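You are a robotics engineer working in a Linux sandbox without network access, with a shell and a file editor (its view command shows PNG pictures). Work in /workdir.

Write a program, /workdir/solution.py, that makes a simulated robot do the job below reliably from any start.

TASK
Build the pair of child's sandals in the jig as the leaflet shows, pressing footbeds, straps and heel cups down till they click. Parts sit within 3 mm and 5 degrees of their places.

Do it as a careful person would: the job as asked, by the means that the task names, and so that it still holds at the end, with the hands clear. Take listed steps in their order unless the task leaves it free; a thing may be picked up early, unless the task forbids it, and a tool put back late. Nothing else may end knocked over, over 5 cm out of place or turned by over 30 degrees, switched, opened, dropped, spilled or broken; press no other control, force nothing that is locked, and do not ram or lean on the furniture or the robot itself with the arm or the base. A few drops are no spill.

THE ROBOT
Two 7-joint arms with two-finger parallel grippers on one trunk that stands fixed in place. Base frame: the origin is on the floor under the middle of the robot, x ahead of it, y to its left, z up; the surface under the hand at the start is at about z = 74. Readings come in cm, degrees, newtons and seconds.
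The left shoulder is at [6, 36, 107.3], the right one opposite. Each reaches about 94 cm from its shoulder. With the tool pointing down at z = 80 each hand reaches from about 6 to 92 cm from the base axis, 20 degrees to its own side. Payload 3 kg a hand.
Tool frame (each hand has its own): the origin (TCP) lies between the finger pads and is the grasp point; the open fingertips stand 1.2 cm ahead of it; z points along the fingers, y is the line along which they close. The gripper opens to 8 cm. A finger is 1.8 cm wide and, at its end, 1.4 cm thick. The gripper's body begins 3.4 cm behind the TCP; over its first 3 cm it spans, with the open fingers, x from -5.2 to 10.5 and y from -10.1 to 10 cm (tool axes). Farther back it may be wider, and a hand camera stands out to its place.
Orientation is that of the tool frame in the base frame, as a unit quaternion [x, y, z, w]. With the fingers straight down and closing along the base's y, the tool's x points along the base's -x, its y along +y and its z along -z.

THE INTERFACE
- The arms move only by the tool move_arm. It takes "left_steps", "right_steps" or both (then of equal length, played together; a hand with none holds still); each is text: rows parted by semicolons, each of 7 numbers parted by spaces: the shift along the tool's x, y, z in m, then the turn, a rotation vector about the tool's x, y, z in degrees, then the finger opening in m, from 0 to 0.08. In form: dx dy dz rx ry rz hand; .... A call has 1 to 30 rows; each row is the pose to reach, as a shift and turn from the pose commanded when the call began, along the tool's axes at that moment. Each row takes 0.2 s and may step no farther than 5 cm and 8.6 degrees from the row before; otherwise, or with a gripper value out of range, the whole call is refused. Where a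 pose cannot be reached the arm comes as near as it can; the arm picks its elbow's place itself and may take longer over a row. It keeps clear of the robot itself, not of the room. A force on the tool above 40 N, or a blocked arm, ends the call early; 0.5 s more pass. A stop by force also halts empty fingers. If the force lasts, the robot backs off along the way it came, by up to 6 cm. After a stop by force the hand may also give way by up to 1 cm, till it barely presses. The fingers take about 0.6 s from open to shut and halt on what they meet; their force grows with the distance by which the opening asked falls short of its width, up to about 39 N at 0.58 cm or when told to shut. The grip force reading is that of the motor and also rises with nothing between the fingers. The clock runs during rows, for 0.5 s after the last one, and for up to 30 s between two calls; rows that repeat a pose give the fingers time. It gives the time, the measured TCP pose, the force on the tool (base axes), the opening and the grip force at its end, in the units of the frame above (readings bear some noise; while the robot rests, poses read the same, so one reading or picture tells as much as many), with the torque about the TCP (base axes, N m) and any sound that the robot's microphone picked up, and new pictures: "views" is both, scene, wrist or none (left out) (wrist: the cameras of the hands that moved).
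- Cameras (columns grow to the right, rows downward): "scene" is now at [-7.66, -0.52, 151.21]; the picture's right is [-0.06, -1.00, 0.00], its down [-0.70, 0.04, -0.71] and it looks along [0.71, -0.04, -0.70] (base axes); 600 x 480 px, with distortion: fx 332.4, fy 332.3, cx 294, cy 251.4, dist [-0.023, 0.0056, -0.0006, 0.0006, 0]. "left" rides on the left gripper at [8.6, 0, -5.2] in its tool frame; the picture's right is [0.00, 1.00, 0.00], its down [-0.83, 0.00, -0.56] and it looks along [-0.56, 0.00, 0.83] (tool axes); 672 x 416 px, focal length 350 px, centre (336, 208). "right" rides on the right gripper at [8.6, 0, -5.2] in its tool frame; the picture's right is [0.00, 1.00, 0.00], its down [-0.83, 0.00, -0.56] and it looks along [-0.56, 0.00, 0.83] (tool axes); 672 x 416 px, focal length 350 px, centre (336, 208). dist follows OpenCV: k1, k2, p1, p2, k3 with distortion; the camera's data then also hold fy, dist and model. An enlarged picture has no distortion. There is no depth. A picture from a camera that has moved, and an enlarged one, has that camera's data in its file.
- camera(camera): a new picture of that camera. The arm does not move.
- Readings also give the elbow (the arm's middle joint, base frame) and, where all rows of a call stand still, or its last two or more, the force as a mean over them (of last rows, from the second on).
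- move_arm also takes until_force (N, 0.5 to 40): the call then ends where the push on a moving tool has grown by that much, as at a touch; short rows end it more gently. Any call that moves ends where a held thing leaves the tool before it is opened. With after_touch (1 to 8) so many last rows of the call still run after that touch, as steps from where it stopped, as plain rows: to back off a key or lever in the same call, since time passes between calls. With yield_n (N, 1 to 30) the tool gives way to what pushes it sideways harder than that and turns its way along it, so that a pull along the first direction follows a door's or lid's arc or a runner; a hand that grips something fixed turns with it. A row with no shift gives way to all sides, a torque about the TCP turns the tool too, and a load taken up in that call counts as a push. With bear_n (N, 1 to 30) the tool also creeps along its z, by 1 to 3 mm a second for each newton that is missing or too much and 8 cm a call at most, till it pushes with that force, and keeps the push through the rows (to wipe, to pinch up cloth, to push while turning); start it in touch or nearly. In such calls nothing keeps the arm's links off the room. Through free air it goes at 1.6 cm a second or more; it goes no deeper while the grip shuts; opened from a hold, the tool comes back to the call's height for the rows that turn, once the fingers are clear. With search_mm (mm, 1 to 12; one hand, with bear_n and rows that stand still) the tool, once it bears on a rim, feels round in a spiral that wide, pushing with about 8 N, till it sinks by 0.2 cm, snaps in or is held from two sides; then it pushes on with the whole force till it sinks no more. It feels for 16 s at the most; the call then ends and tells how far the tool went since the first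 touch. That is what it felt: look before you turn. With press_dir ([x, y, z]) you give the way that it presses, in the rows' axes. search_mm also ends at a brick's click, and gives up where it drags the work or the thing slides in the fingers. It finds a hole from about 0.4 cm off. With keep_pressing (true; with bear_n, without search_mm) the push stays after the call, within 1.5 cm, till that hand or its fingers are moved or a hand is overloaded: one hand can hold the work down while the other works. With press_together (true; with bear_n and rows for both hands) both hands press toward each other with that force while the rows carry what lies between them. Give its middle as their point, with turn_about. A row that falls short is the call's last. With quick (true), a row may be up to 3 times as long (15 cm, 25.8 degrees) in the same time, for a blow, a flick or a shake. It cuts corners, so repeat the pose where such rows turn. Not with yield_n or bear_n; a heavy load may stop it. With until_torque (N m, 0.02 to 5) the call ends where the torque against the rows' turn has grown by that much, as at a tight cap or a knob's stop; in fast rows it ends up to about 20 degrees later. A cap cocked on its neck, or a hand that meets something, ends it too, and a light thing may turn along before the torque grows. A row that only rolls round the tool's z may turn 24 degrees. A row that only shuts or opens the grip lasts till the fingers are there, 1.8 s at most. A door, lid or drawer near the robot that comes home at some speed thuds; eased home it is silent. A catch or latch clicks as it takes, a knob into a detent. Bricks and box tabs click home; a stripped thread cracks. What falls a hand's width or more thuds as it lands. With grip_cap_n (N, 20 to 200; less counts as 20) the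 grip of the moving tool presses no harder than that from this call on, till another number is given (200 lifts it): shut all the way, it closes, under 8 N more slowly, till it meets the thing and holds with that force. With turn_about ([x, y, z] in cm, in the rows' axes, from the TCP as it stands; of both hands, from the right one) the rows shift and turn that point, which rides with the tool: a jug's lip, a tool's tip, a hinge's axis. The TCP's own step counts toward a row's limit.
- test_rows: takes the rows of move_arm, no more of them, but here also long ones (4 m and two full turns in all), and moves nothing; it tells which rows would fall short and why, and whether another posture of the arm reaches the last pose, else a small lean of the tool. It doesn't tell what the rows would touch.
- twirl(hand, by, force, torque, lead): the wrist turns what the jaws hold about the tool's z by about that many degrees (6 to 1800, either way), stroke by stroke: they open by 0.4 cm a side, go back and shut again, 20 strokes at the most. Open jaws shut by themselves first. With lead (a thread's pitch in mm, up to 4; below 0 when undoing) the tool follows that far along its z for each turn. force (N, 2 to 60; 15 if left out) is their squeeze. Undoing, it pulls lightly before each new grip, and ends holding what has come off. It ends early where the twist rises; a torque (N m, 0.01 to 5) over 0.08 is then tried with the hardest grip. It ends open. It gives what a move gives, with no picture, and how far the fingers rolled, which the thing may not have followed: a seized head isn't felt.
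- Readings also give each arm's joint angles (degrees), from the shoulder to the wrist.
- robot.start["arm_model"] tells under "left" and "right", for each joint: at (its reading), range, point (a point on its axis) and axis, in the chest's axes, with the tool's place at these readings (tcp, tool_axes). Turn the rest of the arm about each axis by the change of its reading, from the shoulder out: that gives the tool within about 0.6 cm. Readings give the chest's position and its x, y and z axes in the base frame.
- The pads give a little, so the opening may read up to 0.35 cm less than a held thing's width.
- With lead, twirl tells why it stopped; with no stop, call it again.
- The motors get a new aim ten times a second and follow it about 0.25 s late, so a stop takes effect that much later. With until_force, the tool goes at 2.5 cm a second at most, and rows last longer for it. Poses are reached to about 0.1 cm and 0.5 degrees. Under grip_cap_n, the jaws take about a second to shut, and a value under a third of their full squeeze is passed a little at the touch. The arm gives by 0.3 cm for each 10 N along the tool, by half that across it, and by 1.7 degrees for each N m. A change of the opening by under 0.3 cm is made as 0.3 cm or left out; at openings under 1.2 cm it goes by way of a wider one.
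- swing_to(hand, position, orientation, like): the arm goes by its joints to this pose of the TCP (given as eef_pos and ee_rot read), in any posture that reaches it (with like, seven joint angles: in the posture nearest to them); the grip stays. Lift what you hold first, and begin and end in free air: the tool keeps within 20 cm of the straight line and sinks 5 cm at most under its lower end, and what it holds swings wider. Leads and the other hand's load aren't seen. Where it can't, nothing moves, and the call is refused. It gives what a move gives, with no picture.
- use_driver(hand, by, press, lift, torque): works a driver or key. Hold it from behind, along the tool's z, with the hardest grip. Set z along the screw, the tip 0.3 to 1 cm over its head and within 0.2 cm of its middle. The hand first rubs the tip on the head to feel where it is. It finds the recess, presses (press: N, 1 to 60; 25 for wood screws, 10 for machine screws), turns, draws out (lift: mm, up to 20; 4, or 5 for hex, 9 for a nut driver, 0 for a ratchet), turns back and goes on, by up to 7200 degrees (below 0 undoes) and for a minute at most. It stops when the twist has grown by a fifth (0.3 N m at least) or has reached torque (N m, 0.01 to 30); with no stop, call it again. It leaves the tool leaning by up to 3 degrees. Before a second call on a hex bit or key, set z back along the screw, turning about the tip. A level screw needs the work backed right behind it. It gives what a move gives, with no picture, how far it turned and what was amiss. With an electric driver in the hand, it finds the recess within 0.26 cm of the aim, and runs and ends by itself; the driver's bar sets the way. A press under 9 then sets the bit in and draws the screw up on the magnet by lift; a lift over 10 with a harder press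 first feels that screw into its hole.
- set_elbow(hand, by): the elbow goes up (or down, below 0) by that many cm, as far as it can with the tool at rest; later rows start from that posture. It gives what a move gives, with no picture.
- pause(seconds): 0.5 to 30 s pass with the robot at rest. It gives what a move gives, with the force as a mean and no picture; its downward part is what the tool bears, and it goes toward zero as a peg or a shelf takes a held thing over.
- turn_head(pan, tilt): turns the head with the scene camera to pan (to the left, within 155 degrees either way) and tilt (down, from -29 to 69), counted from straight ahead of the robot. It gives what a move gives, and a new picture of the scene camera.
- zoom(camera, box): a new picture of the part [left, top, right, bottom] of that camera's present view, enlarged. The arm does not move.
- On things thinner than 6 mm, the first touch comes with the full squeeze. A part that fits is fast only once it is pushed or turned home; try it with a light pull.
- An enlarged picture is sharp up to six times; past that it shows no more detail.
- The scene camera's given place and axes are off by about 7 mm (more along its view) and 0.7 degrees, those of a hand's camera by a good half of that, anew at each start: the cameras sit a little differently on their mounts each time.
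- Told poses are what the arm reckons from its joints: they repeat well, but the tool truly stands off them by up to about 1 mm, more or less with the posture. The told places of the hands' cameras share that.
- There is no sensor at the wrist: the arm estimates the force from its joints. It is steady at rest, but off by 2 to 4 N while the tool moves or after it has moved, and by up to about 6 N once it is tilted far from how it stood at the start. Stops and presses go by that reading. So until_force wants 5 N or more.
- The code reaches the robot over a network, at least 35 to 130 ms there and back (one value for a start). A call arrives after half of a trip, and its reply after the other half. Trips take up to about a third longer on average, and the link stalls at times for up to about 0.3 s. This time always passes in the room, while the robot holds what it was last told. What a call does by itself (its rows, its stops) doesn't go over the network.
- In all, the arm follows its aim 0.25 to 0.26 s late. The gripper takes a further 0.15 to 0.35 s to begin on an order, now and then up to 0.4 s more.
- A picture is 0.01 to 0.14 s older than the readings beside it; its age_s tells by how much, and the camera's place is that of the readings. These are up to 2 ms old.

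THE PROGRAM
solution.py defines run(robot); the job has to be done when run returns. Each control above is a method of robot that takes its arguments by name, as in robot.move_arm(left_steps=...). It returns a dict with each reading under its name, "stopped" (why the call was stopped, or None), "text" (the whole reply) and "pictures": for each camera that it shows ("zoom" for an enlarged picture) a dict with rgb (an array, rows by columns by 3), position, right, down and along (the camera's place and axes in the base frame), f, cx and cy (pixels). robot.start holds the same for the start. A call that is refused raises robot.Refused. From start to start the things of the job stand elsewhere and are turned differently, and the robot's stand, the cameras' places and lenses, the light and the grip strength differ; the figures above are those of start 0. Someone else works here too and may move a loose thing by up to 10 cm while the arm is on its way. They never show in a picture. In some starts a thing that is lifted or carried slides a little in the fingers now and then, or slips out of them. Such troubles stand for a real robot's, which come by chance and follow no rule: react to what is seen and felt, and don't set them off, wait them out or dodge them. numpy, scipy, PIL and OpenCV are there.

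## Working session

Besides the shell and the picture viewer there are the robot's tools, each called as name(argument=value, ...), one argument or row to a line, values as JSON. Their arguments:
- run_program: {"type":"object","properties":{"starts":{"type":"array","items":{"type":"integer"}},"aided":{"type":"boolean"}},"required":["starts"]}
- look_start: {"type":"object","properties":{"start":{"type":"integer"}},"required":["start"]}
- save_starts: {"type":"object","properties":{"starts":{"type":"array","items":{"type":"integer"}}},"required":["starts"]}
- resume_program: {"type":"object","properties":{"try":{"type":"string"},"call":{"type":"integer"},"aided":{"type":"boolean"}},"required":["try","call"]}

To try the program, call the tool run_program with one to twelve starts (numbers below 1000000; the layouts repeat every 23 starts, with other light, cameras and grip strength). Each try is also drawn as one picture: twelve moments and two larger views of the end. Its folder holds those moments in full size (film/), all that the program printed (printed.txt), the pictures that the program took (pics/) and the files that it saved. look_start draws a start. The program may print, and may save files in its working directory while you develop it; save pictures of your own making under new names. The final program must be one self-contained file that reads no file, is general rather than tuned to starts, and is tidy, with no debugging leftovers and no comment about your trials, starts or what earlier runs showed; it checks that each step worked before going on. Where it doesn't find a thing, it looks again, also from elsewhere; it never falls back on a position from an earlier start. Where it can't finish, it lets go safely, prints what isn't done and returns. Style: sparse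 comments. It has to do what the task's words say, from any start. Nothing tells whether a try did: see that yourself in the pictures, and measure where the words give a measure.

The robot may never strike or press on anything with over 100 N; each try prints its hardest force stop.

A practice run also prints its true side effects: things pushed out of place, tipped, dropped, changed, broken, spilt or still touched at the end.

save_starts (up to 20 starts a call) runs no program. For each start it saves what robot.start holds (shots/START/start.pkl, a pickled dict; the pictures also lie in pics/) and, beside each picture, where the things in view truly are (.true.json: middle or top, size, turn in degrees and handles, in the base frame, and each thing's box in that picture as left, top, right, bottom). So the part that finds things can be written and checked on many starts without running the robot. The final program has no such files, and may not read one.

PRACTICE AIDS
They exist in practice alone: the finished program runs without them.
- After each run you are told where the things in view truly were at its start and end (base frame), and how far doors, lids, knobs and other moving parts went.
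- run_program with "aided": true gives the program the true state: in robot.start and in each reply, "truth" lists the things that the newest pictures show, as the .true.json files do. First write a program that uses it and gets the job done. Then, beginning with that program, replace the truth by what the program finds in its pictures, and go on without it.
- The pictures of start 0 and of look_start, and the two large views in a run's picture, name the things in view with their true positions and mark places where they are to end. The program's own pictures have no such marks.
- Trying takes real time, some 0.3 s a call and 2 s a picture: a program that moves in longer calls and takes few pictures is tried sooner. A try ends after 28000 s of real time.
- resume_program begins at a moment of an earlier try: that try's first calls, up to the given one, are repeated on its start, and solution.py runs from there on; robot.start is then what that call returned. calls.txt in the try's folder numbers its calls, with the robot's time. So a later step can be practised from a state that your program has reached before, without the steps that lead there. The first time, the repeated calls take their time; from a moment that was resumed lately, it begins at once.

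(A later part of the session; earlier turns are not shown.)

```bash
    def do_step(self, index):
        while self.wanted(index):
            self.survey([index])
            options = [(self.route(index, side, thing), side, thing) for side in FEET for thing in self.lying(index)
                       if (index, side) not in self.placed and thing.shape is STEPS[index].shapes[side]]
            (cost, plan, direct), side, thing = min(options, key=lambda option: option[0][0])
            dbg("PLAN", thing.shape.name, side, cost, direct, plan.arm.name, pp(plan.grip), plan.opening, [round(o[0][0], 1) for o in options])  #DBG
            self.pick(index, thing, plan)
            if direct:
                self.insert(index, side, plan)
                self.verify(plan.arm, index, side)
            else:
                self.set_down(plan)

    def run(self):
        self.find_jig()
        for arm in self.arms[::-1]:
            self.calibrate(arm)
        self.floor = self.jig.pose[2, 3] - BOARD
        self.survey(range(len(STEPS)))
        self.field = cv2.convexHull(np.vstack([t.points[:, :2] for t in [self.jig, *self.loose]]).astype(np.float32))
        for index in range(len(STEPS)):
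            self.do_step(index)
        for arm in self.arms:
            self.park(arm)


def run(robot):
    Job(robot).run()
E
cat > dev/t_detect.py <<'E'
import sys,os,pickle,json,time,types; sys.path.insert(0,'/workdir/dev')
import numpy as np,replay
g=replay.module(); os.system('rm -rf /tmp/rp; mkdir -p /tmp/rp'); os.chdir('/tmp/rp')
names=['outsole','pad','footbed','toe','instep','cup']
for s in map(int,sys.argv[1:]):
    st=pickle.load(open(f'/workdir/shots/{s}/start.pkl','rb'));rb=types.SimpleNamespace(start=st)
    for side,h in((1,'left'),(-1,'right')):
        g['_n'][0]=s*2+(side<0);arm=g['Arm'](rb,side);shot=g['Shot'](st['pictures'][h],arm)
        tr=[o for o in json.load(open(f'/workdir/shots/{s}/pics/000_{h}.true.json'))['things'] if 'box' in o and 'size' in o];t0=time.time();out=[]
        for n,k in zip(names,g['KINDS']):
            T=[o for o in tr if n in o['name']];D=shot.detect(k,shot.fingers,74.)
            for t in D:
                o=min(T,key=lambda o:np.linalg.norm(t.middle-o['centre']),default=None)
                if o is None or np.linalg.norm(t.middle-o['centre'])>2: out.append('FALSE %s %s %.2f'%(n,t.middle.round(),t.quality));continue
                T.remove(o);dy=(g['heading'](t.pose)-o['yaw']-90+90*(len(t.shape.turns)==2)+180*(len(t.shape.turns)!=2))%(180 if len(t.shape.turns)==2 else 360)-(90 if len(t.shape.turns)==2 else 180)
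                out.append('%s %.2f'%(n[:3],t.quality)+(' YAW%d'%dy if abs(dy)>5 and n!='pad' else '')+(' FOOT' if 'foot' in o['name'] and t.shape.name.split()[0] not in o['name'] else ''))
            out+=['MISS %s %s'%(n,o['box']) for o in T if o['box'][3]<318 and min(o['box'])>2 and o['box'][2]<670]
        print(s,h,'%.1fs'%(time.time()-t0),arm.cast.round(2),'; '.join(out))
E
python3 dev/t_detect.py 0 1 2 3 4 5 6 7 13 16 19 22
```

```text
0 left 0.6s [ 0.03 -0.  ] out 1.00; out 1.00; pad 0.87; pad 0.87; toe 0.76; toe 0.67
0 right 1.1s [-0.01  0.02] out 1.00; foo 0.92; foo 0.79; toe 0.65; toe 0.92; ins 0.82; ins 0.84; cup 0.86; cup 0.79
1 left 1.1s [-0.   -0.01] out 1.00; out 1.00; FALSE outsole [97.  4. 74.] 0.46; FALSE outsole [ 93. -19.  74.] 0.50; pad 0.84; pad 0.76; FALSE toe [42. 38. 76.] 0.54; toe 0.78; toe 0.85
1 right 0.9s [ 0.   -0.01] out 1.00; foo 0.96; foo 0.96; toe 0.77; toe 0.76; ins 0.87; ins 0.77; cup 0.89; cup 0.85
2 left 0.9s [ 0.04 -0.01] out 1.00; out 1.00; pad 0.90; pad 0.89; toe 0.73; toe 0.80
2 right 1.3s [ 0.03 -0.03] out 1.00; out 1.00; pad 0.85; foo 0.94; foo 0.98; toe 0.81; toe 0.69; ins 0.82; ins 0.72; cup 0.88; cup 0.93
3 left 0.9s [ 0.01 -0.03] out 1.00; out 1.00; pad 0.86; pad 0.80; toe 0.75; toe 0.76; ins 0.89
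3 right 0.8s [ 0.05 -0.04] out 1.00; foo 0.94; foo 0.94; toe 0.74; ins 0.78; ins 0.77; cup 0.85; cup 0.87
4 left 0.9s [ 0.01 -0.06] FALSE outsole [40.  6. 74.] 0.49; out 1.00; out 1.00; pad 0.84; pad 0.80; toe 0.76; toe 0.78
4 right 1.2s [ 0.02 -0.04] out 1.00; foo 0.94; foo 0.97; toe 0.61; ins 0.81; ins 0.75; cup 0.78; cup 0.85
5 left 1.0s [ 0.03 -0.02] out 1.00; out 1.00; pad 0.91; pad 0.94; toe 0.66; toe 0.76
5 right 1.1s [ 0.02 -0.03] FALSE outsole [ 47. -40.  74.] 0.49; out 1.00; out 1.00; foo 0.88; foo 0.83; toe 0.69; toe 0.83; ins 0.77; ins 0.77; cup 0.86
6 left 0.8s [ 0.03 -0.06] out 1.00; out 1.00; FALSE outsole [103.  13.  74.] 0.61; pad 0.81; pad 0.78; FALSE toe [41. 56. 76.] 0.57; toe 0.80; toe 0.78
6 right 0.9s [ 0.02 -0.04] out 1.00; foo 0.98; foo 0.94; toe 0.72; toe 0.89; ins 0.87; ins 0.75; cup 0.90; cup 0.80
7 left 0.8s [ 0.02 -0.05] out 1.00; out 1.00; pad 0.91; pad 0.89; toe 0.76; toe 0.68
7 right 0.8s [ 0.05 -0.05] out 1.00; foo 0.88; foo 0.83 FOOT; toe 0.60; toe 0.76; ins 0.71; cup 0.88; cup 0.86
13 left 1.1s [ 0.04 -0.04] out 1.00; out 1.00; pad 0.89; pad 0.91; toe 0.71; MISS toe [140, 284, 188, 312]
13 right 0.9s [ 0.04 -0.06] out 1.00; pad 0.96; foo 0.92; foo 0.97; toe 0.73; toe 0.77; ins 0.83; ins 0.80; cup 0.90; cup 0.95
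16 left 0.8s [ 0.02 -0.01] out 1.00; out 1.00; pad 0.81; pad 0.87; toe 0.75; toe 0.77
16 right 0.8s [ 0.   -0.01] out 1.00; foo 0.99; foo 0.95; toe 0.82; toe 0.79; ins 0.86; ins 0.85; cup 0.91; cup 0.86
19 left 0.9s [-0.03  0.04] out 1.00; out 1.00; pad 0.83; pad 0.76; toe 0.81; toe 0.77
19 right 0.7s [ 0.06 -0.06] out 1.00; pad 0.94; foo 0.94; foo 0.92; toe 0.57; ins 0.75; ins 0.73; cup 0.81; cup 0.71
22 left 0.6s [-0.02  0.04] out 1.00; out 1.00; pad 0.89; pad 0.86; toe 0.78; MISS toe [187, 304, 203, 313]
22 right 1.1s [-0.06  0.08] foo 0.97; foo 0.96; toe 0.89; ins 0.81; ins 0.86; cup 0.92; cup 0.89
```

```bash
cd /workdir && wc -l dev/*.py && sed -n 1,330p dev/core.py
```

```text
    9 dev/build.py
   27 dev/colors.py
 1024 dev/core.py
   34 dev/debug.py
   33 dev/jigfit.py
   11 dev/mont.py
   25 dev/replay.py
  159 dev/shapefit.py
   18 dev/t_detect.py
   24 dev/vis.py
   40 dev/xlib.py
 1404 total
"""Builds a pair of sandals in their jig. Lengths are in cm, angles in degrees, poses 4 x 4."""
from collections import namedtuple
from itertools import product

import cv2
import numpy as np
from numpy.linalg import inv, norm
from scipy.interpolate import CubicSpline
from scipy.ndimage import gaussian_filter1d
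from scipy.optimize import least_squares
from scipy.spatial.transform import Rotation


class Trouble(Exception):
    """A step did not work."""


# ---------------------------------------------------------------- poses

def frame(x=0.0, y=0.0, z=0.0, yaw=0.0):
    c, s = np.cos(np.radians(yaw)), np.sin(np.radians(yaw))
    return np.array([[c, -s, 0, x], [s, c, 0, y], [0, 0, 1, z], [0, 0, 0, 1]])


def twist(six):
    pose = frame(*six[:3])
    pose[:3, :3] = cv2.Rodrigues(np.radians(np.array(six[3:], float)))[0]
    return pose


def untwist(pose):
    return np.r_[pose[:3, 3], Rotation.from_matrix(pose[:3, :3]).as_rotvec(degrees=True)]


def pitch(angle):
    return twist([0, 0, 0, 0, angle, 0])


def apply(pose, points):
    return points @ pose[:3, :3].T + pose[:3, 3]


def raised(pose, by):
    return frame(z=by) @ pose


def heading(pose):
    return np.degrees(np.arctan2(pose[1, 0], pose[0, 0]))


def wrap(angle, middle=0.0):
    return (angle - middle + 180) % 360 - 180 + middle


def apart(a, b):
    """Distance and angle between two poses."""
    six = untwist(inv(a) @ b)
    return norm(six[:3]), norm(six[3:])


DOWN = np.diag([-1.0, 1, -1, 1])


def tool_pose(place, yaw=0.0, tilt=0.0, spin=0.0):
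    """Fingers down, leaning ahead by tilt; a spin of 180 puts the camera on the far side."""
    return frame(*place, yaw) @ pitch(-tilt) @ frame(yaw=spin) @ DOWN


def lean_and_spin(tool):
    axis = np.cross([0, 0, -1], tool[:3, 2])
    lean = axis / (norm(axis) + 1e-12) * np.degrees(np.arctan2(norm(axis), -tool[2, 2]))
    return lean, heading(twist([0, 0, 0, *-lean]) @ tool @ DOWN)


# ---------------------------------------------------------------- shapes
# A shape is a union of convex pieces, x toward the toe, z up from its foot.

class Shape:
    def __init__(self, name, colour, pieces, faces=(), tint=None, lines=(), outlined=True,
                 turns=(0,), extras=()):
        self.name, self.colour, self.pieces = name, colour, list(pieces)
        self.faces, self.tint, self.lines, self.outlined = faces, tint, lines, outlined
        self.turns = [frame(yaw=turn) for turn in turns]
        self.solid = self.pieces + list(extras)
        self.points = np.vstack(self.pieces)
        self.middle = (self.points.min(0) + self.points.max(0)) / 2
        self.radius = norm(self.points - self.middle, axis=1).max()
        self.height = np.vstack(self.solid)[:, 2].max()


def level(flat, z):
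    return np.c_[flat, np.full(len(flat), z)]


def disc(x, y, radius, z, count=32):
    turn = np.arange(count) * 2 * np.pi / count
    return level(np.c_[x + radius * np.cos(turn), y + radius * np.sin(turn)], z)


def oblong(x, y, length, width, z):
    return level(np.array([[-1, -1], [1, -1], [1, 1], [-1, 1]]) * [length / 2, width / 2] + [x, y], z)


def block(xs, ys, zs):
    return np.array(list(product(xs, ys, zs)), float)


def post(x, y, *rings):
    return np.vstack([disc(x, y, radius, z, 12 if radius < 0.5 else 32) for radius, z in rings])


LEFT_SOLE = [
    (8.03, -0.07), (7.79, 0.99), (7.18, 1.9), (6.22, 2.6), (4.88, 3.05), (3.19, 3.23), (1.47, 3.2),
    (-0.36, 3.05), (-2.29, 2.86), (-4.13, 2.77), (-5.91, 2.62), (-6.86, 2.33), (-7.61, 1.7),
    (-7.98, 0.95), (-8.08, -0.27), (-7.9, -1.19), (-7.29, -2.02), (-6.4, -2.48), (-4.97, -2.66),
    (-3.26, -2.69), (-1.41, -2.79), (0.37, -2.98), (2.15, -3.15), (3.85, -3.14), (5.56, -2.99),
    (6.67, -2.6), (7.44, -1.98), (7.92, -1.04)]
PINS = [(7.23, 2.6), (7.44, -2.75), (3.6, 3.67), (3.57, -3.64), (-5.95, 3.12), (-5.92, -3.1), (-8.57, 0)]
BOARD, OUTSOLE, POCKET, FOOTBED, TAB = 0.8, 1.0, 0.4, 1.2, 0.84
HEEL, CUP, INSTEP, TOE, SPACING = -5.2, -5.3, -0.6, 3.6, 5.2


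def sole_outline(side, inset=0.0):
    """Anticlockwise from the toe; side is 1 for the left foot and -1 for the right."""
    knots = np.array(LEFT_SOLE + LEFT_SOLE[:1])
    curve = CubicSpline(np.arange(len(knots)), knots, bc_type="periodic")
    at = side * np.arange(112) / 4
    along = curve(at, 1) / norm(curve(at, 1), axis=1, keepdims=True)
    return (curve(at) + inset * along[:, ::-1] * [-1, 1]) * [1, side]


def sole_slices(side, *rings):
    stack = np.stack([level(sole_outline(side, inset), z) for z, inset in rings], 1)
    cuts = [0, 22, 25, 28, 31, 34, 37, 40, 56]
    return [stack[np.r_[a:b + 1, -b:1 - a]].reshape(-1, 3) for a, b in zip(cuts, cuts[1:])]


def outsole_shape(side, foot):
    faces = [level(sole_outline(side), OUTSOLE), disc(HEEL, 0, 1.335, OUTSOLE)[::-1]]
    return Shape(foot + " outsole", "white", sole_slices(side, (0, 0.1), (0.2, 0), (OUTSOLE, 0)),
                 faces, (0, 0.5, 0.5), outlined=False, extras=[post(6.3, 0, (0.35, OUTSOLE), (0.3, 1.6))])


def footbed_shape(side, foot):
    holes = [disc(HEEL, 0, 1.035, FOOTBED), oblong(-7.45, 0, 0.37, 1.07, FOOTBED)]
    for x, y, length in (TOE, 2.5, 1.67), (INSTEP, 2.255, 1.67), (CUP, 2.1, 0.87):
        holes += [oblong(x, sign * y, length, 0.37, FOOTBED) for sign in (1, -1)]
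    return Shape(foot + " footbed", "yellow", sole_slices(side, (0, 0), (1.07, 0), (FOOTBED, 0.13)),
                 [hole[::-1] for hole in holes], (1, 0.5, -0.5))


def tab(x, y, length, yaw=0):
    rings = [oblong(0, 0, length - 0.15, 0.09, 0)] + [oblong(0, 0, length, 0.305, z) for z in (0.19, TAB)]
    return apply(frame(x, y, 0, yaw), np.vstack(rings))


def arch(half, rise, leg, power, width):
    """A rounded band over a superellipse that rises in z from z = 0, on two straight legs."""
    turn = np.linspace(0, np.pi, 17)
    path = np.c_[half * np.sign(np.cos(turn)) * abs(np.cos(turn)) ** (2 / power),
                 rise * abs(np.sin(turn)) ** (2 / power)]
    path = np.vstack([[half, -leg], path, [-half, -leg]])
    out = np.gradient(path, axis=0)[:, ::-1] * [1, -1]
    out[:2], out[-2:] = [1, 0], [-1, 0]
    out /= norm(out, axis=1, keepdims=True)
    section = np.vstack([block((width / 2 - a, a - width / 2), (b, -b), (0,))
                         for a, b in ((0, 0.03), (0.035, 0.11), (0.12, 0.146))])
    rings = [np.c_[section[:, 0], at + section[:, 1:2] * normal] for at, normal in zip(path, out)]
    return [np.vstack(pair) for pair in zip(rings, rings[1:])]


def strap_shape(name, colour, span, rise, top, extras=()):
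    band = [piece + [0, 0, top - rise] for piece in arch(span - 0.035, rise, top - rise - TAB, 2.28, 2.29)]
    return Shape(name, colour, band + [tab(0, y, 1.6) for y in (span, -span)], turns=(0, 180), extras=extras)


def cup_shape():
    wall = [apply(frame(0.035, 0, (3.4 + TAB) / 2) @ pitch(-90), piece)
            for piece in arch(2.095, 2.19, 0.66, 2.17, 3.4 - TAB)]
    return Shape("heel cup", "purple", wall + [tab(0, 2.1, 0.8), tab(0, -2.1, 0.8), tab(-2.15, 0, 1.0, 90)])


def jig_shape():
    corners = [disc(x, y, 0.6, z, 16) for x in (9.5, -9.7) for y in (9.9, -9.9) for z in (0, -BOARD)]
    lines = [level(sole_outline(side, 0.065) + [0, side * SPACING], 0) for side in (1, -1)]
    pins = [post(x, side * (y + SPACING), (0.4, 0), (0.4, 0.5), (0.25, 0.8)) for side in (1, -1) for x, y in PINS]
    return Shape("jig", "wood", [np.vstack(corners)], lines=lines, extras=pins)


JIG = jig_shape()
FEET = {1: "left", -1: "right"}
OUTSOLES = {side: outsole_shape(side, foot) for side, foot in FEET.items()}
FOOTBEDS = {side: footbed_shape(side, foot) for side, foot in FEET.items()}
PAD = Shape("heel pad", "blue", [post(0, 0, (1.19, 0), (1.3, 0.11), (1.3, 0.37)),
                                 post(0, 0, (1.0, 0.37), (1.0, 1.35), (0.82, 1.6))], turns=range(0, 360, 15))
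TOE_STRAP = strap_shape("toe strap", "pink", 2.5, 2.19, 3.41, [post(0, 0, (0.95, 3.4), (0.95, 3.75))])
INSTEP_STRAP = strap_shape("instep strap", "teal", 2.255, 3.1, 4.61)
HEEL_CUP = cup_shape()
LEAFLET = Shape("leaflet", "white", [block((z * 0.5, z * 0.5 + 2), (-21, 21), (z, z + 2)) for z in range(0, 26, 2)])

# One step of the leaflet: its part for each foot, the step whose part takes it, its seat on that
# part, how deep it goes in, whether it clicks, how high above its foot the fingertips hold it
# and where along it they may do so.
Step = namedtuple("Step", "shapes base seat depth clicks tip stations")
ALONG_SOLE = (-1, -2, -3, -4, 0, 1, 2, -5, -6, 3, 4)


def both(shape):
    return dict.fromkeys(FEET, shape)


STEPS = [
    Step(OUTSOLES, None, frame(), 0.8, False, 0.22, ALONG_SOLE),
    Step(both(PAD), 0, frame(HEEL, 0, OUTSOLE - POCKET), POCKET, False, 0.62, (0,)),
    Step(FOOTBEDS, 0, frame(0, 0, OUTSOLE), FOOTBED, True, 0.25, ALONG_SOLE),
    Step(both(TOE_STRAP), 2, frame(TOE, 0, FOOTBED - TAB), TAB, True, 1.1, (0,)),
    Step(both(INSTEP_STRAP), 2, frame(INSTEP, 0, FOOTBED - TAB), TAB, True, 1.1, (0,)),
    Step(both(HEEL_CUP), 2, frame(CUP, 0, FOOTBED - TAB), TAB, True, 1.3, (0,)),
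]
KINDS = [list(dict.fromkeys(step.shapes.values())) for step in STEPS]


class Thing:
    def __init__(self, shape, pose, quality=1.0):
        self.shape, self.pose, self.quality = shape, pose, quality

    @property
    def middle(self):
        return apply(self.pose, self.shape.middle)

    @property
    def points(self):
        return apply(self.pose, self.shape.points)

    @property
    def solid(self):
        return [apply(self.pose, piece) for piece in self.shape.solid]


# ---------------------------------------------------------------- the gripper, in its tool frame

CAMERA = np.array([[0, -0.827, -0.562, 8.6], [1, 0, 0, 0], [0, -0.562, 0.827, -5.28], [0, 0, 0, 1]])


def fingers(opening):
    tip = block((-0.9, 0.9), (0, 1.4), (-0.6, 1.2))
    shank = np.vstack([block((-1, 1), (0.7, 1.5), (-0.6,)), block((-1.1, 1.1), (1.0, 2.7), (-2.6, -3.4))])
    return [(piece + [0, opening / 2, 0]) * [1, sign, 1] for piece in (tip, shank) for sign in (1, -1)]


def finger_points(opening, closed):
    ys = np.linspace(closed / 2, opening / 2 + 1.4, 7)
    half = np.vstack([block(np.linspace(-0.9, 0.9, 5), ys, (1.2, -0.6)),
                      block((-1.1, 0, 1.1), (opening / 2 + 2.1,), (-1.5,)),
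                      block((-1.1, 0, 1.1), (opening / 2 + 2.7,), (-2.5,))])
    return np.vstack([half, half * [1, -1, 1]])


BODY = np.vstack([block((-2.3, 0, 2.3), np.linspace(-10, 10, 15), (-3.4,)),
                  block((-3.2, 3.2), np.linspace(-10.3, 10.3, 9), (-6.5, -10)),
                  block((-5.2, -3.6), (-1.7, 0, 1.7), (-4.7, -8.5)),
                  *[block((x,), (-1.7, 0, 1.7), (z,)) for x, z in ((9.6, -4.4), (7.6, -5.8), (11, -6.5), (5, -8))],
                  *[disc(0, 0, 6, z, 12) for z in (-13, -20, -28)]])


# ---------------------------------------------------------------- seeing

# Log red/green and log blue/green of each material, counted from neutral grey.
COLOURS = {"white": (0.0, 0.0), "table": (-0.15, 0.15), "blue": (-0.72, 0.35), "teal": (-0.68, 0.0),
           "pink": (0.27, 0.03), "purple": (0.16, 0.37), "yellow": (0.05, -0.38), "wood": (0.27, -0.48)}
OUTLINE, FACE, LINE = range(3)
Fit = namedtuple("Fit", "pose quality information")


def chroma(rgb):
    logs = np.log(rgb + 6)
    return np.stack([logs[..., 0] - logs[..., 1], logs[..., 2] - logs[..., 1]], -1)


def colour_cast(rgb):
    """The camera's tint, judged by the table top."""
    smooth = cv2.blur(rgb.astype(np.float32), (5, 5))[::3, ::3]
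    hues = chroma(smooth[smooth[..., 1] > 40]) - COLOURS["table"]
    cast = np.zeros(2)
    for radius in 0.16, 0.1, 0.06, 0.04:
        near = hues[norm(hues - cast, axis=1) < radius]
        if len(near) > 50:
            cast = np.median(near, axis=0)
    return cast


def fill(canvas, corners, value=1):
    hull = cv2.convexHull(np.clip(corners, -2e4, 2e4).astype(np.float32))
    cv2.fillConvexPoly(canvas, np.round(hull * 16).astype(np.int32), value, shift=4)


def grown(mask, pixels):
    size = 2 * max(1, int(round(pixels))) + 1
    return cv2.dilate(mask, cv2.getStructuringElement(cv2.MORPH_ELLIPSE, (size, size)))


def lookup(image, uv, outside=0):
    col, row = np.round(uv).astype(int).T
    inside = (col >= 0) & (col < image.shape[1]) & (row >= 0) & (row < image.shape[0])
    return np.where(inside, image[row * inside, col * inside], outside)


class Shot:
    """A picture of a hand's camera."""

    def __init__(self, picture, arm):
        self.rgb = picture["rgb"].astype(np.float32)
        self.f, self.centre = picture["f"], np.array([picture["cx"], picture["cy"]])
        self.told = frame(*picture["position"])
        axes = np.stack([picture["right"], picture["down"], picture["along"]], 1)
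        self.told[:3, :3] = Rotation.from_matrix(axes).as_matrix()
        self.camera = self.told @ arm.mount
        self.view = inv(self.camera)
        self.cast = arm.cast
        self.fingers = self.cover([apply(arm.pose, piece) for piece in fingers(arm.width)], 0.016 * self.f)
        self.classes = None

    def project(self, points):
        seen = apply(self.view, points)
        return self.centre + self.f * seen[..., :2] / np.maximum(seen[..., 2:], 0.5)

    def scale(self, point):
        return self.f / max(apply(self.view, point)[2], 1)

    def ground(self, uv, z):
```

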